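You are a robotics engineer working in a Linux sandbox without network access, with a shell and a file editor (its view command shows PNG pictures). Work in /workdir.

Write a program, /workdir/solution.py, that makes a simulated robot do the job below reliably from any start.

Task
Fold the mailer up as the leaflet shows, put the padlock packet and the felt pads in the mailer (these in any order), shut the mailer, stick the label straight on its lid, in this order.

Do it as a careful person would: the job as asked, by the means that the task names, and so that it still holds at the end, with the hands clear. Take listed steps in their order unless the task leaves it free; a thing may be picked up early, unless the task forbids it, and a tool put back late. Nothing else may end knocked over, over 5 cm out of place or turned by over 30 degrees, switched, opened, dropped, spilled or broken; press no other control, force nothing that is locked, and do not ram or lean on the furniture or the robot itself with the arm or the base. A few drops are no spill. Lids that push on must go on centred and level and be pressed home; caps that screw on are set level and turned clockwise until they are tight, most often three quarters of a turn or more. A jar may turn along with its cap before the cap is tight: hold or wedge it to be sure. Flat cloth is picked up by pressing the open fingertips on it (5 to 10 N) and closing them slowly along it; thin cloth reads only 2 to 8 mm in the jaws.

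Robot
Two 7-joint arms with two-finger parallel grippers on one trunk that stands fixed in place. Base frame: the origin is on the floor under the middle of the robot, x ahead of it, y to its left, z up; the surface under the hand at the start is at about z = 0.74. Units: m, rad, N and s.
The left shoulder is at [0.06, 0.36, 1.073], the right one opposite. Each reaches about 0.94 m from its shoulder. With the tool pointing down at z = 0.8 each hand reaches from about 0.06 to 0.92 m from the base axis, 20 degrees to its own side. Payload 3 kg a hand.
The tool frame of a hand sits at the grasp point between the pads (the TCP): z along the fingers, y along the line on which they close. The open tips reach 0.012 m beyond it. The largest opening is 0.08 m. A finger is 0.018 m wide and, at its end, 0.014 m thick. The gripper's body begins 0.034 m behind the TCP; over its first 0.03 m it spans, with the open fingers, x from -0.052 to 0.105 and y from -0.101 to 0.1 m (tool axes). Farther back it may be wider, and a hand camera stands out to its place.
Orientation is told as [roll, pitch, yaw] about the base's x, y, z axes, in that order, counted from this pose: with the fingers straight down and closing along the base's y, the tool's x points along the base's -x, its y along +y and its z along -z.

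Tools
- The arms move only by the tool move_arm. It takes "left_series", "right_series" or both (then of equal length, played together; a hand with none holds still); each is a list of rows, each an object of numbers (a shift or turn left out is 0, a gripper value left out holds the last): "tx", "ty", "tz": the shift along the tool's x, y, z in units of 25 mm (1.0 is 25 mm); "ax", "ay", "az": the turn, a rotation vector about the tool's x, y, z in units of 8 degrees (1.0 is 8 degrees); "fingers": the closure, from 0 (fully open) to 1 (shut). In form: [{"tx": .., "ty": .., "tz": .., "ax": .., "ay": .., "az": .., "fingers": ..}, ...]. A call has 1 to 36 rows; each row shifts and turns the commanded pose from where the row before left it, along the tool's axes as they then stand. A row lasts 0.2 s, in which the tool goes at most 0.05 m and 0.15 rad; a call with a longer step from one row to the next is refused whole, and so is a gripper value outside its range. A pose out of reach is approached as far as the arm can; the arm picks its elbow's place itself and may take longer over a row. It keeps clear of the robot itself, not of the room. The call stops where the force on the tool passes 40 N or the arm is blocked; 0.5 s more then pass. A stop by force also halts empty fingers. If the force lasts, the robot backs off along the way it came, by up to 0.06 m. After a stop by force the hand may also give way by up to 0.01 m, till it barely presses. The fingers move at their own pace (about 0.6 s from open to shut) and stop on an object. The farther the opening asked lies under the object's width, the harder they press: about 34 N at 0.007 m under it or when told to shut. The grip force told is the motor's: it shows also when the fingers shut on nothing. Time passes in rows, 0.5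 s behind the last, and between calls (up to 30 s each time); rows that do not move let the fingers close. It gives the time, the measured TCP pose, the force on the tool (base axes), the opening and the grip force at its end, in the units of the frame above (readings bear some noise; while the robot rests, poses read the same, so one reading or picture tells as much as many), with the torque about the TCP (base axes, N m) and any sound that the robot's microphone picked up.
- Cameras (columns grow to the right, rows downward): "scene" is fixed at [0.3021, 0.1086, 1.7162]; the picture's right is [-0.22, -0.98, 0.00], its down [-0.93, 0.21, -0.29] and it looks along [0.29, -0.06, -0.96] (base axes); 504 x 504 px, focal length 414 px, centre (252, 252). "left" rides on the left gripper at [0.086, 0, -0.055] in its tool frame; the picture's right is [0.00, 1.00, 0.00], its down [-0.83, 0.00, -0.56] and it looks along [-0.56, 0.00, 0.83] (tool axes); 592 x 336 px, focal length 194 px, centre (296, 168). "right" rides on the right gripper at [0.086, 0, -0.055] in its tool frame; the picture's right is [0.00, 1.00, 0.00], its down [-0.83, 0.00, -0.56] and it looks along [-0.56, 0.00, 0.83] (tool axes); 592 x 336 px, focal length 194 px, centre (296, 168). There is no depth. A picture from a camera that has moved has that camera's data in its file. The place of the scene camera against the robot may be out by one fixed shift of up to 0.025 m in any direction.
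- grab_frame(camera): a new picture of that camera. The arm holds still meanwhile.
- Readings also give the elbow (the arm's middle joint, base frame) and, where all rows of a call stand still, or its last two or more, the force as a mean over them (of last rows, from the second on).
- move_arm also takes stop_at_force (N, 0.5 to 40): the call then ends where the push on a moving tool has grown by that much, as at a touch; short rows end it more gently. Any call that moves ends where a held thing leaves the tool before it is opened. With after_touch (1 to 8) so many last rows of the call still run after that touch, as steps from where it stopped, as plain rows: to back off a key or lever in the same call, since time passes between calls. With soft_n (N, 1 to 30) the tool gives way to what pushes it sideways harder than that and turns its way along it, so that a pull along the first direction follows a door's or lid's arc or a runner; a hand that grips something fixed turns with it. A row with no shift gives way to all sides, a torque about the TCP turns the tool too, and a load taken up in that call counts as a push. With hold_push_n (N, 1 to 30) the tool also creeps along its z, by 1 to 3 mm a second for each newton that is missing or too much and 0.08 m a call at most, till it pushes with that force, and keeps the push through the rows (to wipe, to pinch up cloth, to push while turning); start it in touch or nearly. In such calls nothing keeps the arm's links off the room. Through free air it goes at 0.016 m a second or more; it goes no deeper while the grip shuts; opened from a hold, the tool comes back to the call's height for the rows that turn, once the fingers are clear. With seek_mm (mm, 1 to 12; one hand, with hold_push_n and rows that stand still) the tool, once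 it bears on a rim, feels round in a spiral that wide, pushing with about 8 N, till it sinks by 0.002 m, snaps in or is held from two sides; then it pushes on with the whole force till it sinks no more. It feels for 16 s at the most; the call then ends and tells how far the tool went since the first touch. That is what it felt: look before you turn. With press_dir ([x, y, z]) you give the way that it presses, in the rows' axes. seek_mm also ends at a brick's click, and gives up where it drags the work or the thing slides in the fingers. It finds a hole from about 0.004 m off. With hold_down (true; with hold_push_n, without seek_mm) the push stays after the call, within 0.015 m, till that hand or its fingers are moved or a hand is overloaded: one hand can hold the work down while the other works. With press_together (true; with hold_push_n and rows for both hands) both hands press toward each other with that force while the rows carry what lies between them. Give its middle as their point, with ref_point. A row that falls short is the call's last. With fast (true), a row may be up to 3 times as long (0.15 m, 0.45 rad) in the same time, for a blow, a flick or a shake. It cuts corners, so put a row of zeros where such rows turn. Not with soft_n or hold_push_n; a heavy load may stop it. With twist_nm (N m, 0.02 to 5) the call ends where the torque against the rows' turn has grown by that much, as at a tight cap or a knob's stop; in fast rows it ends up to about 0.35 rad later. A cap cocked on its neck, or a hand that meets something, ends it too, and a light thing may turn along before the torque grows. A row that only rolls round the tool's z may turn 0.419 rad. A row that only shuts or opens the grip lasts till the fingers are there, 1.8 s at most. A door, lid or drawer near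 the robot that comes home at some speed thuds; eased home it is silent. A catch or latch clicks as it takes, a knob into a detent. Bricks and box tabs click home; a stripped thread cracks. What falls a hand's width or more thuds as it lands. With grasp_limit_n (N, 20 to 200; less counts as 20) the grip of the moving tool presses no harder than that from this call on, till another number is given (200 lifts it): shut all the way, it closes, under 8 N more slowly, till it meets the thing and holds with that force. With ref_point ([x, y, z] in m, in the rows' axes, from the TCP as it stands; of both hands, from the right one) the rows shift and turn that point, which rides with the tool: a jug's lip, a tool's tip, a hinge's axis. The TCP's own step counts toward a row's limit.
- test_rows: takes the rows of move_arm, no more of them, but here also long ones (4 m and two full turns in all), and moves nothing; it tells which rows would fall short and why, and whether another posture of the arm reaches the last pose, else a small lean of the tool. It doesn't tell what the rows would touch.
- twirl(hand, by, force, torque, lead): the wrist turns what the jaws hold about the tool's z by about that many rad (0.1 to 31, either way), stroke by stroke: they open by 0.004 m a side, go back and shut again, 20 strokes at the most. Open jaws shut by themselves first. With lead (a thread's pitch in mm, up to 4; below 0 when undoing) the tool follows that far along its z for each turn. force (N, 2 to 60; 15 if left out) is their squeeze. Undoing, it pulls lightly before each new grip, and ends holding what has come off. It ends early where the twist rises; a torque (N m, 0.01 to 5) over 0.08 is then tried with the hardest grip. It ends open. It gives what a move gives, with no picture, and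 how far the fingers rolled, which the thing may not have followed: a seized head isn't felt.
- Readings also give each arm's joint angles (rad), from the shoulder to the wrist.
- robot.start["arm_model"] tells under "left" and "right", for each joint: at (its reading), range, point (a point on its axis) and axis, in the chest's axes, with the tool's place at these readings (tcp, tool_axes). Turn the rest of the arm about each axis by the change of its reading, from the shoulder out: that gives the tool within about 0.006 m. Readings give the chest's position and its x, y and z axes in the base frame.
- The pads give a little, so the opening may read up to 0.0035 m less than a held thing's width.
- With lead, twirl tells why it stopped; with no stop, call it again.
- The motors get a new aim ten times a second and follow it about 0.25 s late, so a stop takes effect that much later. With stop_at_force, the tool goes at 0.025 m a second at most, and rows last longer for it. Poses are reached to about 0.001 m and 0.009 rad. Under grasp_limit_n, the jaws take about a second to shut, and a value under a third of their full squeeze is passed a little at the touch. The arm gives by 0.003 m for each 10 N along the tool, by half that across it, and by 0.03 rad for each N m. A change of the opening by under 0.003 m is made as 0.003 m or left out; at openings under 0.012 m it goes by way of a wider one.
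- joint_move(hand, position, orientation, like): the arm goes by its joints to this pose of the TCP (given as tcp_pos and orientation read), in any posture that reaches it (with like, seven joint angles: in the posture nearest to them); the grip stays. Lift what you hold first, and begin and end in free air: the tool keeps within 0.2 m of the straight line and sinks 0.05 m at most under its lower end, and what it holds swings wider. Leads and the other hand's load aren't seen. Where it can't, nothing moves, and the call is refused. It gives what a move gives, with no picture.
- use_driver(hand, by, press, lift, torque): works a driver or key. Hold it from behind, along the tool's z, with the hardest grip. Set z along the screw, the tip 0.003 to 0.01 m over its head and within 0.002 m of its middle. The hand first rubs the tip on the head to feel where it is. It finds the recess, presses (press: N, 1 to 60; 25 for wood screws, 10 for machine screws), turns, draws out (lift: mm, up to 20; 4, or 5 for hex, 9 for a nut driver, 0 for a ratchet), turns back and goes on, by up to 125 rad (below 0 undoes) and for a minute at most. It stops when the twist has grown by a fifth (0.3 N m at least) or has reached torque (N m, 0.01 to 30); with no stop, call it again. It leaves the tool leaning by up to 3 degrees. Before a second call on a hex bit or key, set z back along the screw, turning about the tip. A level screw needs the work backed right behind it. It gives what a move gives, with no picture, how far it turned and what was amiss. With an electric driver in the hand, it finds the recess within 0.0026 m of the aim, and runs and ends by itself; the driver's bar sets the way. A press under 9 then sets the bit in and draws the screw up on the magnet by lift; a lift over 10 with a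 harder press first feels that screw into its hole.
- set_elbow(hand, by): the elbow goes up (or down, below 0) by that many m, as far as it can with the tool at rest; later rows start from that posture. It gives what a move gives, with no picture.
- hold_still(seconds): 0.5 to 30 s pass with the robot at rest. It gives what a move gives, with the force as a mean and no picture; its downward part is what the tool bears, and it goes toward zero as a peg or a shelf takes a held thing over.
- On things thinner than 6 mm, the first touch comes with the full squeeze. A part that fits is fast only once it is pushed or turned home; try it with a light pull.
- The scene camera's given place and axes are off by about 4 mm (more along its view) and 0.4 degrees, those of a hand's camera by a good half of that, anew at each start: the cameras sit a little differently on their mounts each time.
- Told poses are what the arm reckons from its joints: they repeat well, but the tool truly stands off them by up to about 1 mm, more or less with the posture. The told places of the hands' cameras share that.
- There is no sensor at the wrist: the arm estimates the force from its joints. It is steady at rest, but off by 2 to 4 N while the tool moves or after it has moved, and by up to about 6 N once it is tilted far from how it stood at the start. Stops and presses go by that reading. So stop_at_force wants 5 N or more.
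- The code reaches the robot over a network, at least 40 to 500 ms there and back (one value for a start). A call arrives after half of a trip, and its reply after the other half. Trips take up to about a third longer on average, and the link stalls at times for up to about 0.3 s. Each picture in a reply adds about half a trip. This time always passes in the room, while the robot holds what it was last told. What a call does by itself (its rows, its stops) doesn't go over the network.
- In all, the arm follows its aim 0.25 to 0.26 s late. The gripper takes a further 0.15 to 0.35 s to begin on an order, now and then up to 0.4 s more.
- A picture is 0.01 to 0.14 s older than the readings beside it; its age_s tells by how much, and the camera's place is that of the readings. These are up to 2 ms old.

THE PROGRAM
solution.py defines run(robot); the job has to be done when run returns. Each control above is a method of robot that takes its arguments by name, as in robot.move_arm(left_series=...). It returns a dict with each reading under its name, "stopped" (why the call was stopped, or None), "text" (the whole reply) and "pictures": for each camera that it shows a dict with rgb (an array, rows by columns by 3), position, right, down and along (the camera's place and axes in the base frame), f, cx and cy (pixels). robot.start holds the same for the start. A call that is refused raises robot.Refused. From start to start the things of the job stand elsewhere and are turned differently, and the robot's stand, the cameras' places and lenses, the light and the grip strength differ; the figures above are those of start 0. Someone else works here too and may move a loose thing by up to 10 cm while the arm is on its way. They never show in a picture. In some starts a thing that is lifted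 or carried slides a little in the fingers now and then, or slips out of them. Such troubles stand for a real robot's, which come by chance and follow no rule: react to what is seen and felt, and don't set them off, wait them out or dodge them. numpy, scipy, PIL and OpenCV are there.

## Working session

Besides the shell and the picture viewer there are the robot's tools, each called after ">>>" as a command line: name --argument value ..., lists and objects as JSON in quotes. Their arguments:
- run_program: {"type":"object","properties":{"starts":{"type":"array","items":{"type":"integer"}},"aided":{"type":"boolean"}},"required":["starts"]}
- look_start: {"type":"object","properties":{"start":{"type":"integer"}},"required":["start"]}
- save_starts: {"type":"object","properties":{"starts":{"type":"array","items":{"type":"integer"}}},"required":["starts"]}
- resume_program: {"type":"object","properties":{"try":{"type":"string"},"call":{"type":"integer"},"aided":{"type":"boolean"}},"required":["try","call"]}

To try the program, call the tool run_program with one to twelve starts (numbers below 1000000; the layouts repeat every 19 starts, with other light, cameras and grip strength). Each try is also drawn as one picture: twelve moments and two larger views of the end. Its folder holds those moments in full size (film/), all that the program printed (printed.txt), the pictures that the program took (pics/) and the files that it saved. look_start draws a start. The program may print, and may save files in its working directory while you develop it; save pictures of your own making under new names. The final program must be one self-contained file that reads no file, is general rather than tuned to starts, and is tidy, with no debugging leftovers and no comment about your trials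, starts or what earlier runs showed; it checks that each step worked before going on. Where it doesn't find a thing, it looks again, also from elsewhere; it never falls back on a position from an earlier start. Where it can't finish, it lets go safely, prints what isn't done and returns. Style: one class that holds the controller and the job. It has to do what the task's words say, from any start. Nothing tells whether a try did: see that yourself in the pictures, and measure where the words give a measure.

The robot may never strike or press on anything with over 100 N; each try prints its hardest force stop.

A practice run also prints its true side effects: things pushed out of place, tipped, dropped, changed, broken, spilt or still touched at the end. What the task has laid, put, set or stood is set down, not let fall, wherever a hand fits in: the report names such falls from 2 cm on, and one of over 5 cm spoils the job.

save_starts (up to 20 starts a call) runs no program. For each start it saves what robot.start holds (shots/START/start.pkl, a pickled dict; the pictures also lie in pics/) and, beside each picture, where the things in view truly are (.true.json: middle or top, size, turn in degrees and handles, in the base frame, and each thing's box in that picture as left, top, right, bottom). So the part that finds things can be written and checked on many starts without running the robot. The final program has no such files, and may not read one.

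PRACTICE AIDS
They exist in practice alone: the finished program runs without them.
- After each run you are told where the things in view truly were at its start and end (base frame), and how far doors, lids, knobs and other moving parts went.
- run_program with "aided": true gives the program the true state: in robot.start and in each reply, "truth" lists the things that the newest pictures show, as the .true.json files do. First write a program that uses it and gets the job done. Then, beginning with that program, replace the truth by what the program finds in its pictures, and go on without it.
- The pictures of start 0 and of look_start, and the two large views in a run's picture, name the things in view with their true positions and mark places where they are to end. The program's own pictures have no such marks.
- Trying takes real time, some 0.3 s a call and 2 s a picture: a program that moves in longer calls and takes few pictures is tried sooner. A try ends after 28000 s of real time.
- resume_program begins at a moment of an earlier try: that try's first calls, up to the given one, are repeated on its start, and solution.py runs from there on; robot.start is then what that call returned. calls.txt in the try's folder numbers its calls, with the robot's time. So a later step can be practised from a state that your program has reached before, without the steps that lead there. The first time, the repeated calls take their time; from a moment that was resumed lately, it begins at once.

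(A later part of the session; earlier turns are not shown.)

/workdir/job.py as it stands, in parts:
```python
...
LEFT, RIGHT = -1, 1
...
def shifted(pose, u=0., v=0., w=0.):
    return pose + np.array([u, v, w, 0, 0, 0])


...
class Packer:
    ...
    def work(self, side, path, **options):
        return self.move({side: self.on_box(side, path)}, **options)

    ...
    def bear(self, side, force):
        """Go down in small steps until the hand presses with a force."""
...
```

```bash
cd /workdir && sed -n 720,1030p job.py
```

```text
        self.press(RIGHT, (10, -40), -90, 18, hover=6.)

    def fold_back_wall(self):
        """Lift the lid by the tuck flap's side, slide down behind it and press the back wall over."""
        def hook(angle, radius=205., u=72.):
            azimuth = np.interp(angle, [40, 90], [0, 90])
            out = 1.5 + 14 * sin(angle) * cos(azimuth)
            point = (u, 59 + radius * cos(angle) + out * sin(angle), 1.5 + radius * sin(angle) - out * cos(angle))
            pose = pose_at(point, azimuth, np.interp(angle, [40, 90], [28, 42]), spot=(-9, 0, TIP))
            return swung(pose, point, (0, 1, 0), np.interp(angle, [70, 90], [0, 12]) * (radius > 130))

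        def arc(angle):
            return self.on_wall(1, angle, 78, np.interp(angle, [90, 150], [45, 32]))
        first = self.folds['back wall'] + 0.7 * self.folds.get('lid', 0) - 11
        start = hook(first)
        self.work(LEFT, [(shifted(start, u=70, w=130), SHUT), shifted(start, u=45, w=10)])
        self.expect({'lid': self.folds.get('lid', 0.)})
        # The fingers cross the flap's crease at a slant, so that they do not catch on it.
        down = [(186, 78), (182, 70), (178, 62), (174, 54), (170, 46), (150, 50), (125, 50), (100, 48), (80, 45)]
        if self.push(LEFT, [hook(a) for a in np.linspace(first, 90, 15)] + [hook(90, *spot) for spot in down]
                     + [arc(a) for a in (*range(90, 126, 5), *range(127, 146))], wait=3.):
            self.work(LEFT, [arc(a) for a in range(140, 79, -10)] + [shifted(arc(80), v=70, w=10), shifted(arc(80), u=150, v=70, w=50)])
            self.expect({'back wall': 75., 'lid': -13., 'left back ear': -10., 'right back ear': -10.})
        else:
            self.expect({'back wall': 50.})
        self.work(LEFT, [pose_at((290, 170, SAFE), 45, 10)])

    def hold_outer_wall(self, side):
        hold = pose_at((163, 15, 1.8), 90, 15, spot=(9, 0, TIP))
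        self.work(side, [(shifted(hold, u=20, v=20, w=110), OPEN), shifted(hold, u=15, w=30), shifted(hold, w=6)])
        self.work(side, [shifted(hold, w=-6.5)], step=3.)

    def fold_front_wall(self, side):
        def arc(angle):
            return shifted(self.on_wall(-1, angle, np.interp(angle, [100, 140], [52, 57]), 30), u=-8)
        first = int(min(self.folds['front wall'] - 8, 70))
        self.work(side, [(shifted(arc(first), v=-25, w=50), SHUT), shifted(arc(first), v=-25)])
        if self.push(side, [arc(a) for a in (*range(first, 138, 4), *np.arange(139, 164, 0.5))], wait=3.):
            self.work(side, [arc(a) for a in range(150, 69, -10)] + [shifted(arc(70), v=-15, w=40)])
            self.expect({'front wall': 90., 'left front ear': -20., 'right front ear': -20.})
        else:
            self.expect({'front wall': 70.})

    # ---- sides

    def pinch_front_wall(self, side):
        self.work(side, [(shifted(HOLD, u=25, w=60), 50), shifted(HOLD, u=12, w=30), HOLD, (HOLD, SHUT)], wait=1.)
        self.work(side, [shifted(HOLD, w=-1.5)])
        return self.holds_card(side)

    def take_front_wall(self, side):
        """Pinch the front wall, looking for it again as long as the fingers miss it."""
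        for _ in range(3):
            self.work(side, [pose_at((130, -50, 190), 0)])
            if self.pinch_front_wall(side):
                return self.expect({'front wall': 90.})
            self.release(side)
            self.look_from_aside()
        raise Trouble('the front wall cannot be gripped')

    def bring_clear(self, wish, needs, side=LEFT):
        """Slide the mailer by its front wall to a free place; the hand keeps hold of it."""
        rows = np.arange(max(wish[1] - 50, self.edge + 90), max(wish[1], self.edge + 130), 10)
        for _ in range(4):
            if not self.holds_card(side):
                self.take_front_wall(side)
            self.drag(side, self.free_place(wish, rows, needs))
            if self.holds_card(side):
                return
            self.release(side)
            self.look_from_aside()
        raise Trouble('the mailer slips out of the fingers')

    def fold_left_side(self):
        for _ in range(3):
            side = self.freer_hand()
            self.bring_clear((50, 460), {LEFT: [(232, -60, 60)], RIGHT: [(232, -90, 60), (145, 60, 130)]}, side)
            self.release(side)
            self.work(LEFT, [pose_at((220, -20, SAFE), 0, 0)])
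            self.swing(RIGHT, (170, -40, 200, 0, 10, 0))
            self.pinch_front_wall(RIGHT)
            raised = self.raise_side(LEFT)
            self.release(RIGHT)
            self.both([ASIDE])
            if raised:
                break
            self.look(LEFT, RIGHT)
        else:
            raise Trouble('the left wall does not come up')
        for _ in range(3):
            self.take_flap(RIGHT)
            self.stand_lid(RIGHT, -12., 8.)
            if self.lock_side(LEFT):
                return self.bend_lid_back()
            self.release(RIGHT, OPEN)
            self.expect({'back wall': 75.})
        raise Trouble('the left wall does not lock')

    def fold_right_side(self):
        needs = {LEFT: [(105, -60, 60)], RIGHT: [(305, -140, 150), (200, 150, 230), (390, -25, 40)]}
        self.swing(LEFT, (170, -40, 200, 0, 10, 0))
        self.look(LEFT, RIGHT)
        for step, failure in ((self.raise_side, 'come up'), (self.lock_side, 'lock')):
            for _ in range(3):
                if not self.holds_card(LEFT):
                    self.bring_clear((-50, 460), needs)
                if step(RIGHT):
                    break
                self.release(LEFT)
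                self.look_from_aside()
            else:
                raise Trouble(f'the right wall does not {failure}')
        self.swing(RIGHT, (370, 450, SAFE, 0, 0, 0), place=(0, 0, 0))
        self.bring_clear((0, 460), self.ROOM_FOR_LID)
        self.release(LEFT)

    def raise_side(self, side):
        """While the other hand holds the front wall, fold a side's ears in and bend its wall up."""
        def seen(*parts):
            self.work(side, [view])
            self.look(side, held=True)
            missed = [part for part in parts if self.looks_more_like({part: 0.})]
            self.expect(dict.fromkeys(missed, 0.))
            return not missed
        view = pose_at((250, 0, 200), -30)
        wall, *ears = (f'{HAND[side]} {part}' for part in ('outer wall', 'front ear', 'back ear'))
        self.swing(side, view)
        self.look(side, held=True)
        for _ in range(2):
            if self.holds_card(-side) and min(self.folds.get(ear, 0) for ear in ears) < 60:
                self.fold_ears(side)
                seen(*ears)
        return self.holds_card(-side) and self.raise_side_wall(side) and seen(wall)

    @staticmethod
    def on_ear(end, angle):
        """The back of the inner open finger against the outside of the front (-1) or back (1) ear."""
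        along, out = np.array([cos(angle), -end * sin(angle)]), np.array([sin(angle), end * cos(angle)])
        middle = (95, 59 * end) + 38 * along + (9 * abs(out[1]) + 8.5 * abs(out[0]) + 1.5) * out
        return pose_at((*middle, 36), -90, 15 * end, spot=(0, 48.5, TIP))

    def fold_ears(self, side):
        def fork(angle):
            point = (95 + 43 * cos(angle) + 2 * sin(angle), 59 - 43 * sin(angle) + 2 * cos(angle), 34)
            return pose_at(point, -np.interp(angle, [0, 90], [0, 65]), np.interp(angle, [10, 70], [24, 10]),
                           spot=(0, -25, TIP))
        start = shifted(fork(-20), v=28)
        self.work(side, [(shifted(start, u=70, w=90), 50), shifted(start, u=35, w=15), start])
        self.work(side, [fork(a) for a in range(-20, 101, 15)], wait=2.)
        self.work(side, [fork(75), shifted(fork(55), u=10, v=-10, w=45)])
        start = self.on_ear(1, 35)
        self.work(side, [(shifted(start, u=25, v=-25, w=40), OPEN), shifted(start, u=25, v=-15), start])
        self.work(side, [self.on_ear(1, a) for a in range(60, 166, 15)], wait=4.)
        self.work(side, [self.on_ear(1, a) for a in range(140, 79, -20)])
        start = self.on_ear(-1, -50)
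        self.work(side, [shifted(self.on_ear(1, 80), v=-20, w=45), shifted(start, w=45), start])
        self.work(side, [self.on_ear(-1, a) for a in range(-40, 156, 15)], wait=4.)
        self.work(side, [self.on_ear(-1, a) for a in range(140, 79, -20)] + [shifted(self.on_ear(-1, 80), u=10, w=50)])
        self.expect({f'{HAND[side]} front ear': 87., f'{HAND[side]} back ear': 87.})

    @staticmethod
    def on_side_wall(angle):
        """Shut fingertips against the outside of the side wall, near its end."""
        point = (98 + 118 * cos(angle) + 1.5 * sin(angle), np.interp(angle, [40, 65], [0, -35]), 1.5 + 118 * sin(angle) - 1.5 * cos(angle))
        return pose_at(point, 0, np.interp(angle, [20, 60, 90], [25, 30, 25]), spot=(-9, 0, TIP))

    def raise_side_wall(self, side):
        """Tilt the mailer so that the fingers fit under the side wall, and bend the wall up; False if the mailer slips."""
        def tilted(angle):
            return swung(shifted(hold, w=1.5), placed(pose_at((160, 0, 0), 0), self.box, holder)[:3],
                         (-sin(self.box[2]), cos(self.box[2]), 0), holder * angle)
        holder, hold, arc = -side, self.aim[-side], self.on_side_wall
        self.move({holder: [tilted(a) for a in (3, 6, 9.5)],
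                   side: self.on_box(side, [pose_at((260, 0, 160), -10, 10), (pose_at((270, 0, 110), 0, 25), SHUT)])})
        self.work(side, [shifted(arc(18), u=40), arc(18), arc(27)])
        lowering = {holder: [tilted(a) for a in (6, 3, 0)] + [hold], side: self.on_box(side, [arc(a) for a in (32, 37, 42, 47)])}
        self.play(self.goals(lowering, 0.), 35., {'stop_at_force': 25.})
        clear = shifted(arc(40), u=40, w=30)
        if self.reply['stopped']:
            self.aim[holder] = self.told[holder]
            self.work(side, [clear])
            return False
        self.work(side, [arc(a) for a in range(55, 91, 7)], wait=2.)
        self.work(side, [arc(a) for a in range(80, 39, -10)] + [clear])
        self.expect({f'{HAND[side]} outer wall': 46.})
        return True

    def crease_wall_top(self, side):
        """Stand the side wall up and bend its upper half inward."""
        def over(angle):
            return pose_at((93 - 45 * sin(angle) + 1.5 * cos(angle), -35, 66 + 45 * cos(angle) + 1.5 * sin(angle)),
                           0, np.interp(angle, [0, 60], [25, 10]), spot=(-9, 0, TIP))
        arc = self.on_side_wall
        self.work(side, [(shifted(arc(34), u=50, w=60), SHUT), shifted(arc(34), u=35)]
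                  + [arc(a) for a in range(34, 91, 7)] + [over(a) for a in range(10, 101, 10)], wait=3.)
        self.work(side, [over(a) for a in range(80, 19, -20)] + [shifted(over(20), u=50, w=20)])
        self.expect({f'{HAND[side]} outer wall': 48., f'{HAND[side]} wall top': 54.})

    def roll_inner_wall(self, side):
        """Roll the inner wall down over the ears and push its tabs home with the palm; tells whether they clicked."""
        def fingers(inner, height, opening):
            return pose_at((inner, -8, height), -90, spot=(0, opening / 2, TIP)), opening

        def astride(height, opening):
            return pose_at((95.5, -8, height), -90, 0, 6, spot=(0, 0, TIP)), opening
        self.work(side, [fingers(175, 135, OPEN), fingers(150, 100, OPEN)])
        self.work(side, [fingers(110, 100, OPEN), fingers(80, 92, OPEN), fingers(58, 78, OPEN)], step=10.)
        self.work(side, [fingers(48, 64, OPEN), fingers(46, 55, 70), fingers(48, 45, 56), fingers(52, 35, 50),
                         fingers(60, 26, 42), fingers(75, 26, 28)], step=5.)
        self.clicked = False
        self.work(side, [astride(26, SHUT)], step=5., wait=2.5)
        for opening in (8., 9.4, 6.5, 10.2):
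            self.work(side, [astride(26, 26)] * 3 + [astride(26, opening)], step=5., wait=0.8)
            self.work(side, [astride(10, opening)], step=2.5, wait=0.4)
            self.work(side, [astride(10.5, 24)], step=0.1)
            if self.clicked:
                self.work(side, [fingers(80, 30, 30), fingers(80, 90, 30), pose_at((150, -20, 200), -90)])
                return True
        self.work(side, [fingers(70, 30, 45), fingers(55, 45, OPEN), fingers(55, 110, OPEN), pose_at((170, -20, 200), -90)], step=10.)
        return False

    def lock_side(self, side):
        if f'{HAND[side]} wall top' not in self.folds:
            self.crease_wall_top(side)
        if not self.roll_inner_wall(side):
            self.expect({f'{HAND[side]} inner wall': 60.})
            return False
        parts = ('front ear', 'back ear', 'outer wall', 'wall top', 'inner wall')
        self.expect(dict.fromkeys(['front wall', 'back wall'] + [f'{HAND[side]} {part}' for part in parts], 90.), loose=False)
        return True

    def bend_lid_back(self):
        """Hold the locked wall and bend the lid back by its flap, so that the right wing is out of the way."""
        wall = pose_at((95, -8, 42), -90)
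        self.work(LEFT, [(shifted(wall, w=50), 44), wall, (wall, SHUT)], wait=1.)
        self.work(LEFT, [shifted(wall, w=-1.5)])
        self.work(RIGHT, [self.on_flap(90, *folds) for folds in np.linspace((-12, 8), (-92, 105), 16)], wait=3.)
        self.work(RIGHT, [self.on_flap(90, *folds) for folds in np.linspace((-85, 98), (-50, 57), 6)])
        self.expect({'lid': -50., 'tuck flap': 57.})
        self.release(RIGHT)
        self.release(LEFT, 40.)
        self.move({LEFT: self.on_box(LEFT, [pose_at((150, -20, 200), -90)]), RIGHT: self.on_box(RIGHT, [ASIDE])})

    # ---- packets

    def support(self, place):
        """The height of what lies under a place: the order board or the table."""
        return BOARD * (cv2.pointPolygonTest(cv2.convexHull(self.around[LEFT]), tuple(place[:2]), False) > 0)

    def find_packet(self, name):
        """Look for a packet over the board, then between board and mailer and around the mailer."""
        board, box = self.around[LEFT].mean(axis=0), self.box[:2]
        for spot in (board, (board + box) / 2 - (0, 90), box - (120, 60), board + (-40, 70), box + (120, -60)):
            self.swing(LEFT, (-spot[0], spot[1] - 30, SAFE, -90, -10, 0), ELBOW_UP, (0, 0, 0))
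            place = find_thing(self.picture(LEFT), name, BOARD / 2, spot, 250)
            if place is not None:
                return place
        raise Trouble(f'the {name} cannot be found')

    def slide_mailer(self, wish, needs):
        self.swing(LEFT, ASIDE)
        self.look(LEFT, RIGHT)
        self.bring_clear(wish, needs)
        self.release(LEFT)
        self.move({LEFT: self.on_box(LEFT, [pose_at((150, -40, 200), 0)]), RIGHT: self.on_box(RIGHT, [shifted(ASIDE, u=30)])})

    def off_middle(self, name):
        """How far the held packet's middle lies beyond the fingers."""
        hand = self.aim[LEFT]
        place = find_thing(self.picture(LEFT), name, hand[2] - SIZES[name][2], hand, 50)
        return 0. if place is None else np.dot(hand[:2] - place[:2], (cos(hand[3]), sin(hand[3])))

    def push_apart(self, over, way):
        """Sweep the shut fingertips just over the lower packet, so that they push the higher one away from it."""
        self.move({LEFT: [(over, SHUT), shifted(over, w=-58)]})
        self.feel(LEFT, 30)
        skim = shifted(self.aim[LEFT], w=1)
        self.move({LEFT: [skim, skim, shifted(skim, *way)]}, step=3.)
        self.lift(LEFT, over[2])

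    def grip_packet(self, name, place):
        """Grip a packet across its width, by its upper half; tells whether it is held."""
        width, _, height = SIZES[name]
        if np.all(abs(place - self.box)[:2] < (205, 150)) and place[0] < self.box[0] - 100:
            self.slide_mailer((place[0] + 230, 400), {RIGHT: [(125, -60, 70)]})
            place = self.find_packet(name)
        for _ in range(3):
            over = pose_at((*place[:2], 115), (place[2] + 120) % 180 - 210)
            self.move({LEFT: [(shifted(over, w=max(0, self.aim[LEFT][2] - 140)), OPEN), over]})
            picture = self.picture(LEFT)
            expected, place = place, find_thing(picture, name, self.support(place), place, 110)
            if place is None:
                return False
            if np.linalg.norm(place[:2] - expected[:2]) < 15:
                break
        over = pose_at((*place[:2], 115), over[3] + (place[2] - over[3]) % 180 - 90)
        across, room = np.array([cos(place[2]), sin(place[2])]), room_beside(picture, name, place)
        if room.min() < 26:
            way = across * np.sign(room[1] - room[0])
            self.push_apart(shifted(over, *-way * (width + room.min())), 46 * way)
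            return False
        play = np.minimum((room - 14) / 2, 12)
        over = shifted(over, *across * (play[1] - play[0]) / 2)
        self.move({LEFT: [(over, width + play.sum()), shifted(over, w=-55 if place[0] < self.box[0] - 205 else -30)]})
        self.feel(LEFT, self.aim[LEFT][2] - 8, 2.2)
        if self.aim[LEFT][2] < BOARD + TIP + 3:
            grip = shifted(self.aim[LEFT], w=max(1, self.support(place) + height - self.aim[LEFT][2]))
            self.move({LEFT: [grip, grip, (grip, SHUT)]}, wait=1.2)
            if height - 4 < self.gap(LEFT) < width + 4 and abs(self.off_middle(name)) < 10:
                return True
        self.move({LEFT: [(self.aim[LEFT], width + play.sum())] * 4 + [shifted(self.aim[LEFT], w=10), over]}, step=20.)
```

```bash
cd /workdir && sed -n 1030,1300p job.py; cat full_driver.py; cat dev.py; cat chk
```

```text
        self.move({LEFT: [(self.aim[LEFT], width + play.sum())] * 4 + [shifted(self.aim[LEFT], w=10), over]}, step=20.)
        return False

    def lay_packet(self, name):
        """Carry the gripped packet round the lid and set it down in the mailer; tells whether it lies there."""
        def above(u, v, w):
            return placed(pose_at((u, v, w), -90), self.box)

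        self.look(RIGHT)
        width, hand = self.gap(LEFT), self.aim[LEFT]
        low = shifted(hand, w=68 - hand[2])
        path = [shifted(hand, w=8), low]
        if relative_pose(hand, self.box)[1] > 0:
            path.append(np.r_[min(hand[0], self.box[0] - 255), self.box[1] - 10, (low + above(0, 0, 68))[2:] / 2])
        self.move({LEFT: path + [above(min(hand[0] - self.box[0], -200), -10, 68), above(-150, -10, 100), above(PACKETS[name], 0, 100)]})
        along = 0.
        for _ in range(3):
            if self.gap(LEFT) < width - 6:
                break
            self.move({LEFT: [above(PACKETS[name], along, 100)]})
            self.feel(LEFT, 66, 4.)
            if self.aim[LEFT][2] < 65:
                self.move({LEFT: [(self.aim[LEFT], width + 8)] * 5 + [above(PACKETS[name], along, 115)]}, step=20.)
                break
            self.lift(LEFT, 115)
            self.look(LEFT, RIGHT)
            along = -np.clip(self.off_middle(name), -25, 25)
        else:
            raise Trouble(f'the {name} does not go into the mailer')
        self.move({LEFT: [(above(PACKETS[name], 15, 145), OPEN)]}, wait=0.6)
        self.look(LEFT, RIGHT)
        return share_in_mailer(self.views[0], name, self.box) > 0.35

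    def pack(self):
        place = self.box
        self.swing(RIGHT, shifted(ASIDE, u=30))
        for name in PACKETS:
            for _ in range(8):
                found = self.find_packet(name)
                if np.all(abs(found - self.box)[:2] < (75, 40)) or self.grip_packet(name, found) and self.lay_packet(name):
                    break
            else:
                raise Trouble(f'the {name} cannot be laid in the mailer')
        if np.any(abs(self.box - place) > (15, 15, 5)):
            self.slide_mailer((0, 460), self.ROOM_FOR_LID)

    # ---- lid

    @staticmethod
    def on_flap(wall, lid, flap):
        """A grip on the end of the tuck flap, for given folds."""
        tool, shift = panel_frames((0, 0, 0), {'back wall': wall, 'lid': lid, 'tuck flap': flap})['tuck flap']
        lean = turn((1, 0, 0), wall - 90 + lid + flap) @ turn((0, 1, 0), 15)
        return np.r_[tool @ (45, 275, 1.5) + shift, Rotation.from_matrix(lean).as_euler('ZYX', degrees=True)]

    def take_flap(self, side):
        """Look at the mailer and pinch its tuck flap."""
        for _ in range(3):
            self.look_from_aside()
            folds = [self.folds.get(name, 0.) for name in ('back wall', 'lid', 'tuck flap')]
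            grip = self.on_flap(*folds)
            grip = swung(grip, grip[:3], (1, 0, 0), max(0, 70 - sum(folds)))
            self.work(side, [(shifted(grip, u=90, w=50), OPEN), shifted(grip, *(-45 * axes(grip)[:, 2])), grip, (grip, SHUT)], wait=1.)
            if self.holds_card(side):
                return self.expect({'tuck flap': folds[2] + max(0, 70 - sum(folds)) / 2})
            self.release(side, OPEN)
        raise Trouble('the tuck flap cannot be gripped')

    def stand_lid(self, side, lid, flap):
        """With the flap held, bring the back wall upright and lid and flap to angles, and press the mailer on the table."""
        now = [self.folds[name] for name in ('back wall', 'lid', 'tuck flap')]
        path = [self.on_flap(*folds) for folds in np.linspace(now, (90.5, lid, flap), 7)[1:]]
        self.work(side, path + [shifted(path[-1], w=-2.5)], step=8.)
        self.expect({'lid': lid, 'tuck flap': flap})
        self.folds['back wall'] = 90.

    def fold_wing(self, side):
        """While the other hand holds the lid by its flap, fold a wing in."""
        def arc(angle):
            along, out = np.array([cos(angle), sin(angle)]), np.array([sin(angle), -cos(angle)])
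            u, depth = (87.2, 0) + 42 * along + (9 * abs(out[1]) + 8.5 * abs(out[0]) + 1.5) * out
            point = (u, 59 - 70 * sin(lid) - depth * cos(lid), 64.4 + 70 * cos(lid) - depth * sin(lid))
            return pose_at(point, -90, 0, np.interp(angle, [0, 80], [-17, -10]), spot=(0, 48.5, TIP))
        lid, flap = -28., 40.
        self.take_flap(-side)
        self.stand_lid(-side, lid, flap)
        start = shifted(arc(-12), v=14)
        self.work(side, [(shifted(start, u=45, v=-40, w=60), OPEN), shifted(start, u=35), start])
        self.work(side, [arc(a) for a in range(11, 162, 15)], wait=3.)
        self.work(side, [arc(a) for a in range(140, 79, -20)] + [shifted(arc(80), u=50, w=30)])
        self.stand_lid(-side, -42., 54.)
        self.release(-side)
        self.both([ASIDE])
        self.expect({f'{HAND[side]} lid wing': 88.})

    def fold_wings(self):
        for side in (RIGHT, LEFT):
            for _ in range(3):
                self.fold_wing(side)
                self.look(LEFT, RIGHT)
                if not self.looks_more_like({f'{HAND[side]} lid wing': 10.}):
                    break
                self.expect({f'{HAND[side]} lid wing': 10.})
            else:
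                raise Trouble(f'the {HAND[side]} wing does not stay folded')

    def shut_lid(self):
        """Lead the lid down by its flap, squeeze the flap in behind the front wall and press the lid home."""
        def outside(panel, v, lid, flap=0.):
            rotation, shift = panel_frames((0, 0, 0), {'back wall': 90, 'lid': lid, 'tuck flap': flap})[panel]
            return rotation @ (-10, v, 0) + shift

        def lead(lid):
            return pose_at(outside('tuck flap', 267, lid, np.interp(lid, [0, 20], [58, 66])), 0, spot=(0, 35, TIP)), 70

        def astride(lid, flap):
            ahead = np.interp(lid, [27, 50], [8, 0])
            front, back = outside('tuck flap', 267 + ahead, lid, flap), outside('lid', 207 + ahead, lid)
            _, v, w = back - front
            return pose_at((front + back) / 2, 0, 0, np.degrees(np.arctan2(w, v)), spot=(0, 0, TIP)), np.hypot(v, w)

        def on_lid(lid, roll, opening):
            return pose_at(outside('lid', 207, lid), 0, 0, roll, spot=(0, -opening / 2, TIP)), opening

        def free(path, wait=0.):
            """Whether the hand got through and its fingers are not wedged apart."""
            return self.attempt(RIGHT, path, wait) and self.gap(RIGHT) < path[-1][1] + 5
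        first = min(self.folds['lid'] - 14, 10)
        start, _ = lead(first)
        self.work(RIGHT, [(shifted(start, u=110, v=-40, w=80), 70), shifted(start, w=60), start])
        self.work(RIGHT, [lead(lid) for lid in np.linspace(first, 20, 16)])
        if (free([astride(*folds) for folds in np.linspace((27, 68), (50, 80), 9)])
                and free([astride(*folds) for folds in np.linspace((50, 80), (55, 118), 10)], wait=0.6)
                and free([astride(lid, np.interp(lid, [59, 63, 69], [118, 115, 106])) for lid in range(57, 70, 2)])
                and free([on_lid(70, 22, 44), on_lid(71, 14, 56), on_lid(72, 8, 70)], wait=0.4)
                and free([on_lid(lid, 8, 70) for lid in range(74, 91, 2)])):
            self.bear(RIGHT, 12.)
        else:
            self.release(RIGHT, OPEN)
        self.lift(RIGHT, 200)

    def close_mailer(self):
        self.fold_wings()
        wall = pose_at((100, 0, 69), 0, 42, spot=(0, 0, TIP))
        for _ in range(4):
            self.work(LEFT, [(shifted(wall, u=70, w=70), 60), shifted(wall, u=15, w=20), wall])
            if self.bear(LEFT, 20.):
                self.shut_lid()
                self.expect({'lid': 65., 'tuck flap': 75.})
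            self.lift(LEFT, 130)
            self.both([ASIDE])
            self.look(LEFT, RIGHT, unsure=['lid', 'tuck flap'])
            if self.folds['lid'] > 78:
                return self.expect({'lid': 90., 'tuck flap': 90., 'left lid wing': 90., 'right lid wing': 90.}, loose=False)
        raise Trouble('the lid does not stay shut')

    # ---- label

    @staticmethod
    def on_label(v, w, opening=SHUT):
        """The tip of the lower finger's face at a point, the hand pointing forward and 50 degrees down."""
        return pose_at((0, v, w), 0, 0, 40, spot=(0, opening / 2, TIP)), opening

    def find_label(self):
        spot = self.around[RIGHT].mean(axis=0) - (0, 40)
        for attempt in range(4):
            self.swing(RIGHT, (spot[0], spot[1] + 10, SAFE - 70 + 40 * attempt, -90, -20, 0), ELBOW_UP, (0, 0, 0))
            place = find_thing(self.picture(RIGHT), 'label', 75, spot, 130)
            if place is not None:
                return place
        raise Trouble('the label cannot be found')

    def pick_label(self):
        """Bend the overhanging end up with the lower finger, pinch it and peel the label off; tells whether it came off."""
        place = self.find_label()

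        def go(*steps, **options):
            self.move({RIGHT: [(placed(pose, place), opening) for pose, opening in (self.on_label(*step) for step in steps)]}, **options)
        self.swing(RIGHT, self.on_label(0, SAFE - 15, 28)[0], WRIST_OVER, place)
        go((-60, 110, 28), (-55, 63.5, 28))
        go((-33, 63.5, 28), *[(-31, 71, 20)] * 2, *[(-28, 79, 12)] * 2, (-23.5, 86, SHUT), step=4., wait=1.)
        go((8, 140), (22, 165), step=5.)
        return find_thing(self.picture(RIGHT), 'label', 75, place, 10) is None

    def lay_label(self):
        """Lay the label down from its far end and peel the finger off while the other hand holds it; tells whether it stays."""
        def hinge(angle, back=0., opening=SHUT):
            pose, _ = self.on_label(42.5 - 56.3 * cos(angle) - 13 * sin(40) - back, LID + 56.3 * sin(angle) + 13 * cos(40), opening)
            return shifted(pose, u=LABEL), opening
        self.work(RIGHT, [(shifted(hinge(54)[0], w=40), SHUT)], step=25.)
        self.look(LEFT)
        self.work(RIGHT, [shifted(hinge(54)[0], w=10)])
        self.work(RIGHT, [hinge(a) for a in (54, 46, 38, 30, 22, 14, 8, 2)], step=4.)
        hold = pose_at((-LABEL, 24, LID - 1), 80, 50, spot=(9, 0, TIP))
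        self.work(LEFT, [(pose_at((190, 120, 190), 70, 30), SHUT), shifted(hold, u=30, v=70, w=35), shifted(hold, v=15, w=10)])
        self.work(LEFT, [shifted(hold, w=3)], step=3.)
        self.bear(LEFT, 13.)
        self.work(RIGHT, [hinge(2, 0, opening) for opening in (5, 10, 10, 10)] + [hinge(3, 30, 10)], step=3.)
        self.work(RIGHT, [shifted(hinge(3, 60)[0], w=50)])
        self.work(LEFT, [shifted(hold, w=5), shifted(hold, v=40, w=40), (pose_at((190, 120, 190), 70, 30), OPEN), ASIDE])
        return find_thing(self.picture(LEFT), 'label', LID - 2, self.box, 70) is not None

    def smooth_label(self, place):
        """Press the label down along its length."""
        for along in (-28, 0, 28):
            touch = placed(pose_at((0, along, LID), -90, spot=(0, 0, TIP)), place)
            self.work(RIGHT, [(shifted(touch, w=30), 22), shifted(touch, w=4)])
            self.work(RIGHT, [shifted(touch, w=-4)], step=3., wait=0.6)
            self.work(RIGHT, [shifted(touch, w=30)])

    def label_on_lid(self):
        """The label's place in the mailer's frame, or None."""
        self.swing(RIGHT, (LABEL, 20, 170, -90, 0, 0))
        self.look(LEFT, RIGHT)
        place = find_thing(self.views[1], 'label', LID - 2, self.box, 70)
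        return None if place is None else relative_pose(np.r_[place[:2], 0, place[2], 0, 0], self.box)[[0, 1, 3]]

    def stick_label(self):
        for _ in range(4):
            if self.pick_label():
                if not self.lay_label():
                    self.lay_label()
                place = self.label_on_lid()
                if place is not None:
                    break
        else:
            raise Trouble('the label does not get onto the lid')
        self.smooth_label(place)
        place = self.label_on_lid()
        if place is None or abs(place[2]) > 6:
            raise Trouble('the label does not lie straight')

    # ---- the job

    def fold_mailer(self):
        self.survey()
        self.fold_walls()
        self.fold_left_side()
        self.fold_right_side()

    def let_go(self):
        """Set down a packet that is still held, open both hands and raise them."""
        for side, name in HAND.items():
            try:
                self.aim[side] = self.told[side] = self.measured(side)
                if self.gap(side) > 35 and self.reply[name + '_grip_force'] > 12:
                    self.feel(side, self.aim[side][2] - 15)
                self.release(side, min(OPEN, self.gap(side) + 30))
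                self.lift(side, SAFE)
            except (Trouble, self.robot.Refused):
                print(f'The {name} hand cannot get clear.')

    def run(self):
        steps = {'folding the mailer': self.fold_mailer, 'packing it': self.pack,
                 'shutting it': self.close_mailer, 'sticking the label on': self.stick_label}
        for index, step in enumerate(steps.values()):
            try:
                step()
            except (Trouble, self.robot.Refused) as trouble:
                self.let_go()
                print(f'Stopped: {trouble}. Not done: {", ".join(list(steps)[index:])}.')
                return
        print('The mailer is folded, packed, shut and labelled.')


def run(robot):
    Packer(robot).run()
import sys; sys.path.insert(0,'/workdir')
from dev import *
def run(robot):
    c=Dev(robot); c.quiet=True
    def f():
        c.fold_mailer()
        c.things=('padlock packet','felt pads')
        c.pack()
        c.things=()
        c.close_mailer()
        c.things=('address label',)
        c.stick_label()
        c.log('DONE'); c.snap()
    guarded(c,f)
"""development harness: truth, logging, clearances, resume"""
import sys,pickle,os,json,itertools
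sys.path.insert(0,'/workdir')
import numpy as np, cv2
from PIL import Image
import job
from job import *
SHORT={'front wall':'FW','back wall':'BW','lid':'LID','tuck flap':'TF','base':'base'}
for S,s_ in (('left','l'),('right','r')):
    for a,b in (('front ear','FE'),('back ear','BE'),('outer wall','OW'),('wall top','WT'),('inner wall','IW'),('lid wing','WG')): SHORT[S+' '+a]=s_+b
def boxpts(x,y,z,d=5):
    g=[np.linspace(a,b,max(2,int(abs(b-a)/d)+1)) for a,b in (x,y,z)]
    P=np.array(list(itertools.product(*g)))
    return P[np.any([(P[:,i]==g[i][0])|(P[:,i]==g[i][-1]) for i in range(3)],0)]
def cyl(r,z):
    return np.array([(r*cos(a),r*sin(a),zz) for a in range(0,360,10) for zz in np.arange(z[0],z[1]+1,8)])
FIX={'body':np.r_[boxpts((-21,21),(-100,100),(-50,-34)),boxpts((-29,29),(-100,100),(-100,-55))],'block':boxpts((-52,-28),(-18,18),(-83,-45)),
     'stalk':boxpts((30,75),(-10,10),(-78,-62)),'cam':boxpts((75,112),(-21,21),(-80,-47)),'link7':cyl(46,(-230,-105))}
def hand_parts(pose,gap):
    F=np.array([(x,gap/2+t*np.interp(z,[-34,-23,5,12.4],[24,24,14,13.5]),z) for x in (-9,-3,3,9) for t in (0,.5,1) for z in np.linspace(-34,12.4,17)])
    R=axes(pose)
    return {k:P@R.T+pose[:3] for k,P in {**FIX,'f+':F,'f-':F*[1,-1,1]}.items()}
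def poly_dist(P,poly):
    poly=np.array(poly,float); a=poly; b=np.roll(poly,-1,0); e=b-a
    t=np.clip(((P[:,None,:2]-a)*e).sum(2)/(e*e).sum(1),0,1)
    d=np.linalg.norm(P[:,None,:2]-a-t[...,None]*e,axis=2).min(1)
    cr=e[:,0]*(P[:,None,1]-a[:,1])-e[:,1]*(P[:,None,0]-a[:,0])
    d[(cr>=0).all(1)|(cr<=0).all(1)]=0
    return np.hypot(d,np.maximum(abs(P[:,2]-1.5)-1.5,0))
def clearance(pose,gap,frames,lim=4):
    out=[]
    for k,P in hand_parts(pose,gap).items():
        if P[:,2].min()<lim: out.append('%s/table %.0f'%(k,P[:,2].min()))
        for n,(R,t) in frames.items():
            d=poly_dist((P-t)@R,PANELS[n][3]).min()
            if d<lim: out.append('%s/%s %.0f'%(k,SHORT[n],d))
    return out
def hands_apart(a,ga,b,gb):
    from scipy.spatial import cKDTree
    A=hand_parts(a,ga);B=hand_parts(b,gb); T={k:cKDTree(P) for k,P in B.items()}
    return min((T[kb].query(P)[0].min(),ka,kb) for ka,P in A.items() for kb in B)
def arm_points(model,chest,q):
    """joint origins and axes in the bench frame"""
    R=np.eye(3);t=np.zeros(3);out=[]
    for P,A,at,qq in zip(model['point'],model['axis'],model['at'],q):
        p=R@P+t; a=R@A; out.append((TO_BENCH@(p+chest-TABLE)*1000,TO_BENCH@a))
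        Q=turn(a/np.linalg.norm(a),np.degrees(qq-at)); R=Q@R; t=Q@(t-p)+p
    return out
def arm_spheres(model,chest,q,pose,gap):
    J=arm_points(model,chest,q); S=[]
    def cap(n,a,b,r): S.extend((n,*(a+(b-a)*t),r) for t in np.linspace(0,1,8))
    el,a4=J[3]; wr,a6=J[5]; a5=J[4][1]*np.sign(J[4][1]@(wr-el)); z=axes(pose)[:,2]
    cap('elbow',el-60*a4,el+60*a4,60); cap('upper',J[1][0],J[2][0],60); cap('fore',wr-330*a5,wr-200*a5,58)
    cap('plate',wr-200*a5-50*a6,wr-85*a6,38); cap('l6',wr-80*a6,wr+20*a6,50); cap('l7',pose[:3]-125*z,pose[:3]-270*z,46)
    for k,P in hand_parts(pose,gap).items():
        if k!='link7': S.extend((k,*p,0) for p in P[::7])
    return [x[0] for x in S],np.array([x[1:] for x in S])
def arms_apart(A,B):
    D=np.linalg.norm(A[1][:,None,:3]-B[1][None,:,:3],axis=2)-A[1][:,None,3]-B[1][None,:,3]
    # margin to the controller's guard
    ka,kb=[np.array([{'body':0,'block':1,'cam':1,'stalk':1,'f+':1,'f-':1,'l7':2,'l6':3}.get(n,4) for n in X[0]]) for X in (A,B)]
    D=D-np.array([[0,0,40,58,50],[0,0,25,35,30],[40,25,20,20,20],[58,35,20,10,10],[50,30,20,10,10]])[ka][:,kb]
    i,j=np.unravel_index(D.argmin(),D.shape); return D.min(),A[0][i],B[0][j]
def relative(pose,place):
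    c,s=cos(place[2]),sin(place[2]); d=pose[:2]-place[:2]
    return np.r_[c*d[0]+s*d[1],-s*d[0]+c*d[1],pose[2],pose[3]-place[2],pose[4:]]
def bench(p): return TO_BENCH@(np.array(p)-TABLE)*1000
class Tap:
    def __init__(s,robot,dev): s.qf=open('calls.pkl','wb'); pickle.dump(('start',{},{a:b for a,b in robot.start.items() if a not in ('pictures','truth')}),s.qf); s.r=robot; s.d=dev; s.start=robot.start; s.Refused=robot.Refused
    def __getattr__(s,k):
        def call(**kw):
            rep=getattr(s.r,k)(**kw); s.d.calls+=1; s.d.note(rep)
            pickle.dump((k,kw,{a:b for a,b in rep.items() if a not in ('pictures','truth')}),s.qf); s.qf.flush(); return rep
        return call
def where():
    f=sys._getframe(1)
    while f.f_code.co_name in ('report','play','follow','bear','move','work','both','where','push','attempt','free','lift','go','feel','swing','release'): f=f.f_back
    return '%s:%d'%(f.f_code.co_name[:12],f.f_lineno)
def traced(cls,*names):
    for n in names:
        def wrap(s,*a,_f=getattr(Packer,n),_n=n,**k):
            r=_f(s,*a,**k); s.mark(_n+(' -> %s'%(np.round(r,1) if isinstance(r,np.ndarray) else r,) if r is not None else '')+' '+s.status()); return r
        setattr(cls,n,wrap)
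class Dev(Packer):
    KEEP=None
    def __init__(s,robot,resume=None,edge=None):
        s.f=open('log.txt','w'); s.ff=open('full.txt','w'); s.T={}; s.calls=0; s.npic=0; s.fresh=set(); s.quiet=False; s.model=robot.start.get('arm_model')
        super().__init__(Tap(robot,s))
        if resume:
            d=pickle.load(open('/workdir/runs/%s/state_%d.pkl'%resume,'rb')); s.__dict__.update(d); s.npic=0; s.told=d.get('told',dict(s.aim))
        s.note(robot.start)
    def mark(s,name):
        pickle.dump({k:v for k,v in s.__dict__.items() if k not in ('f','ff','robot','reply','quiet','views')},open('state_%d.pkl'%s.calls,'wb'))
        s.log('== %s: call %d, t=%.0f'%(name,s.calls,s.reply['time']))
    def log(s,*a,hush=False):
        print(*a,file=s.ff,flush=True)
        if not hush: print(*a,file=s.f,flush=True)
    def note(s,rep):
        t=rep.get('truth')
        if t is not None:
            t=t.get('things',[]) if isinstance(t,dict) else t
            s.fresh={x['name'] for x in t}
            for x in t: s.T[x['name']]=x
    def true_place(s,name='mailer'):
        m=s.T[name]; yaw=m['yaw']+90
        if name=='mailer':
            for n,sg in (('front wall',-1),('back wall',1)):
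                if 'mailer '+n in s.fresh and 'mailer' not in s.fresh: pass
        return np.r_[bench(m['centre'])[:2],(yaw+180)%360-180]
    def true_folds(s): return {k[7:]:x['now'] for k,x in s.T.items() if 'now' in x and k[7:] in PANELS}
    def true_frames(s):
        fr=panel_frames(s.true_place(),s.true_folds())
        return fr
    def status(s):
        if 'mailer' not in s.T: return ''
        o=' '.join('%s%s=%.0f'%('' if 'mailer '+k in s.fresh else '~',SHORT[k],a) for k,a in s.true_folds().items() if abs(a)>1.5)
        m=s.T['mailer']; ref=s.box if s.box is not None else np.zeros(3)
        r=relative(np.r_[bench(m['centre']),s.true_place()[2],0,0],ref)
        for n in getattr(s,'things',()):
            t=s.T.get(n)
            if t: o+=' %s%s[%.0f %.0f %.0f|%.0f t%s]'%('' if n in s.fresh else '~',n[:3],*relative(np.r_[bench(t['centre']),(t['yaw']+(90 if 'label' in n else 0)),0,0],ref)[:4],t['tilt'])
        return o+' %sbox[%.0f %.0f %.0f|%.0f] t%s'%('' if 'mailer' in s.fresh else '~',*r[:4],m['tilt'])
    def play(s,goals,step,options):
        n=super().play(goals,step,options); s.report(list(goals[0]),n==len(goals) and 'out of reach' not in s.reply['text']); return n
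    def report(s,paths,ok):
        hush=s.quiet and ok and 'click' not in s.reply['text'] and max(np.linalg.norm(s.force(h)) for h in HAND)<32
        t='%d %5.1f %s'%(s.calls,s.reply['time'],where())
        ref=s.box if s.box is not None else np.zeros(3)
        for h in paths:
            m=s.measured(h); e=m-s.told[h]
            t+=' %s[%.0f %.0f %.0f]'%(HAND[h][0].upper(),*relative(m,ref)[:3])
            if abs(e).max()>1.5: t+=' e[%.0f %.0f %.0f|%.0f]'%(*e[:3],abs(e[3:]).max())
            if np.linalg.norm(s.force(h))>4: t+=' F[%.0f %.0f %.0f]'%tuple(s.force(h))
            if 0.5<s.gap(h)<78.5: t+=' g%.1f'%s.gap(h)+('/%.0fN'%s.reply[HAND[h]+'_grip_force'] if s.reply[HAND[h]+'_grip_force']>2 else '')
            if 'mailer' in s.T and s.T['mailer']['tilt']<3:
                c=clearance(m,s.gap(h),s.true_frames(),2.5)
                if c: t+=' {'+', '.join(c)+'}'
        d=arms_apart(*[arm_spheres(s.model[HAND[h]],np.array(s.reply['chest position']),s.reply[HAND[h]+'_joint angles'],s.measured(h),s.gap(h)) for h in HAND])
        if d[0]<8: t+=' ARMS %.0f %s/%s'%d
        for h in paths:
            q=np.array(s.reply[HAND[h]+'_joint angles']); r=np.array(s.model[HAND[h]]['range']); m=np.minimum(q-r[:,0],r[:,1]-q)
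            if m.min()<0.15: t+=' LIM %s q%d=%.2f'%(HAND[h][0],m.argmin()+1,q[m.argmin()])
        if s.reply['stopped']: t+=' STOP '+str(s.reply['stopped'])[11:80]
        for l in s.reply['text'].split('\n'):
            k=l.split(':')[0]
            if not (k.startswith(('left_','right_','chest','time','stop')) or 'joints allow' in k): t+=' | '+l.replace('approached as far as the arm can','')[:130]
        st=s.status()
        if st!=getattr(s,'laststatus',None): t+='\n        '+st
        s.laststatus=st; s.log(t,hush=hush); return ok
    def picture(s,side):
        p=remounted(s.snap(HAND[side],'L%d'%sys._getframe(2).f_lineno,False),s.mount[side]); p.update(side=side,hand=s.measured(side),gap=s.gap(side)); return {**p,'card':card_evidence(p,s.edge,0.2 if s.folds else 0.46)}
    def look(s,*a,**k):
        m=super().look(*a,**k); s.log('   look@%d moved %.0f box'%(sys._getframe(1).f_lineno,m),s.box.round(0),'err',(s.box-s.true_place()).round(1),' '.join('%s:%.0f'%(SHORT[n],s.folds[n]) for n in sorted(s.loose) if 'ear' not in n),'|',s.status()); s.laststatus=s.status(); return m
    def looks_more_like(s,folds):
        r=super().looks_more_like(folds); s.log('   more like',folds,r,'%.0f'%(covered(s.views,s.box,{**s.folds,**folds})-covered(s.views,s.box,s.folds))); return r
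    def swing(s,side,*a,**k):
        super().swing(side,*a,**k)
        if not s.quiet or s.reply['stopped']: s.log('   swing',HAND[side],np.round(s.reply[HAND[side]+'_joint angles'],1),s.reply['stopped'] or '')
    def snap(s,cam='scene',tag='',say=True):
        s.npic+=1; p=s.robot.grab_frame(camera=cam)['pictures'][cam]; n='p%02d_%s_%s'%(s.npic,cam,tag)
        pickle.dump({**p,'truth':dict(s.T),'fresh':s.fresh,'edge':s.edge,'mount':s.mount,'box':s.box,'folds':dict(s.folds),'loose':set(s.loose),'hands':{h:(s.measured(h),s.gap(h)) for h in HAND}},open(n+'.pkl','wb')); Image.fromarray(np.array(p['rgb'],np.uint8)).save(n+'.png')
        st=s.status()
        if say: s.log('   (%s) %s'%(tag,st)); s.laststatus=st
        return p
    def tab(s,side=RIGHT):
        f=s.true_folds(); n=HAND[side]; a,b,c=[f[n+' '+k] for k in ('outer wall','wall top','inner wall')]
        p=np.array([98.3,1.5])
        for L,t in ((62.9,a),(6.9,a+b),(63.9,a+b+c)): p=p+L*np.array([cos(t),sin(t)])
        s.log('      TAB OW %.1f WT %.1f IW %.1f -> u %.1f w %.1f  FE %.1f BE %.1f FW %.1f BW %.1f %s'%(a,b,c,*p,f[n+' front ear'],f[n+' back ear'],f['front wall'],f['back wall'],''.join('~' for k in ('outer wall','wall top','inner wall') if 'mailer '+n+' '+k not in s.fresh)))

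traced(Dev,'slide_to_edge','crease_walls','fold_back_wall','fold_front_wall','fold_walls','pinch_front_wall','fold_ears','raise_side','crease_wall_top','take_flap','stand_lid','roll_inner_wall','bend_lid_back','fold_left_side','fold_right_side','grip_packet','slide_mailer','lay_packet','pack','fold_wing','fold_wings','shut_lid','close_mailer','pick_label','lay_label','smooth_label','label_on_lid')
def guarded(c,f):
    import traceback
    try: f()
    except BaseException as e:
        c.log('EXC',repr(e),[(x.name,x.lineno) for x in traceback.extract_tb(e.__traceback__)][1:]); c.snap('scene','exc')
#!/bin/bash
# chk NNN: anything unusual in the logs of a batch
cd /workdir; grep -E "EXC|DONE|limit at|blocked|reach|-> False|label_on_lid|thud|left the tool|push_apart" runs/$1_*/log.txt | grep -v "roll_inner.*left the tool" | sed -E 's#runs/[0-9]+_start##; s#/log.txt##; s/~?[lr](FE|BE|OW|WT|IW|WG)=(8[5-9]|9[0-4]|-?[0-4]) //g; s/~?(FW|BW)=(89|90|91) //g; s/the force on the tool passed its limit//' | cut -c1-${2:-200} | awk -F: '/label_on_lid/{l[$1]=$0;next} /DONE/{print l[$1],"DONE";next} {print}'
```

```bash
cd /workdir && cp job.py job_old13.py && python3 - <<'E'
s=open('job.py').read()
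a="""            self.work(RIGHT, [(shifted(touch, w=30), 22), shifted(touch, w=4)])
            self.work(RIGHT, [shifted(touch, w=-4)], step=3., wait=0.6)
"""
b="""            self.work(RIGHT, [(shifted(touch, w=30), 22), shifted(touch, w=4)])
            self.work(RIGHT, [touch], step=3.)
            self.bear(RIGHT, 10.)
"""
assert a in s
open('job.py','w').write(s.replace(a,b))
E
python3 -m pyflakes job.py 2>/dev/null; cp job.py solution.py; export OMP_NUM_THREADS=1 OPENBLAS_NUM_THREADS=1; ST=wspcl timeout 500 python3 t3.py 0 2>&1 | tail -8
```

```text
bend_back_cr:713 1 0{arms 5 l6/body}
fold_back_wa:739 1 0{arms 5 block/l7}
raise_side_w:896 1 0{l:q2}
raise_side_w:902 1 0{l:q2}
raise_side_w:903 1 0{l:q2}
crease_wall_:913 1 0{l:q2}
roll_inner_w:927 1 0{arms 3 l7/body}
time:9999 1 0{640}
```

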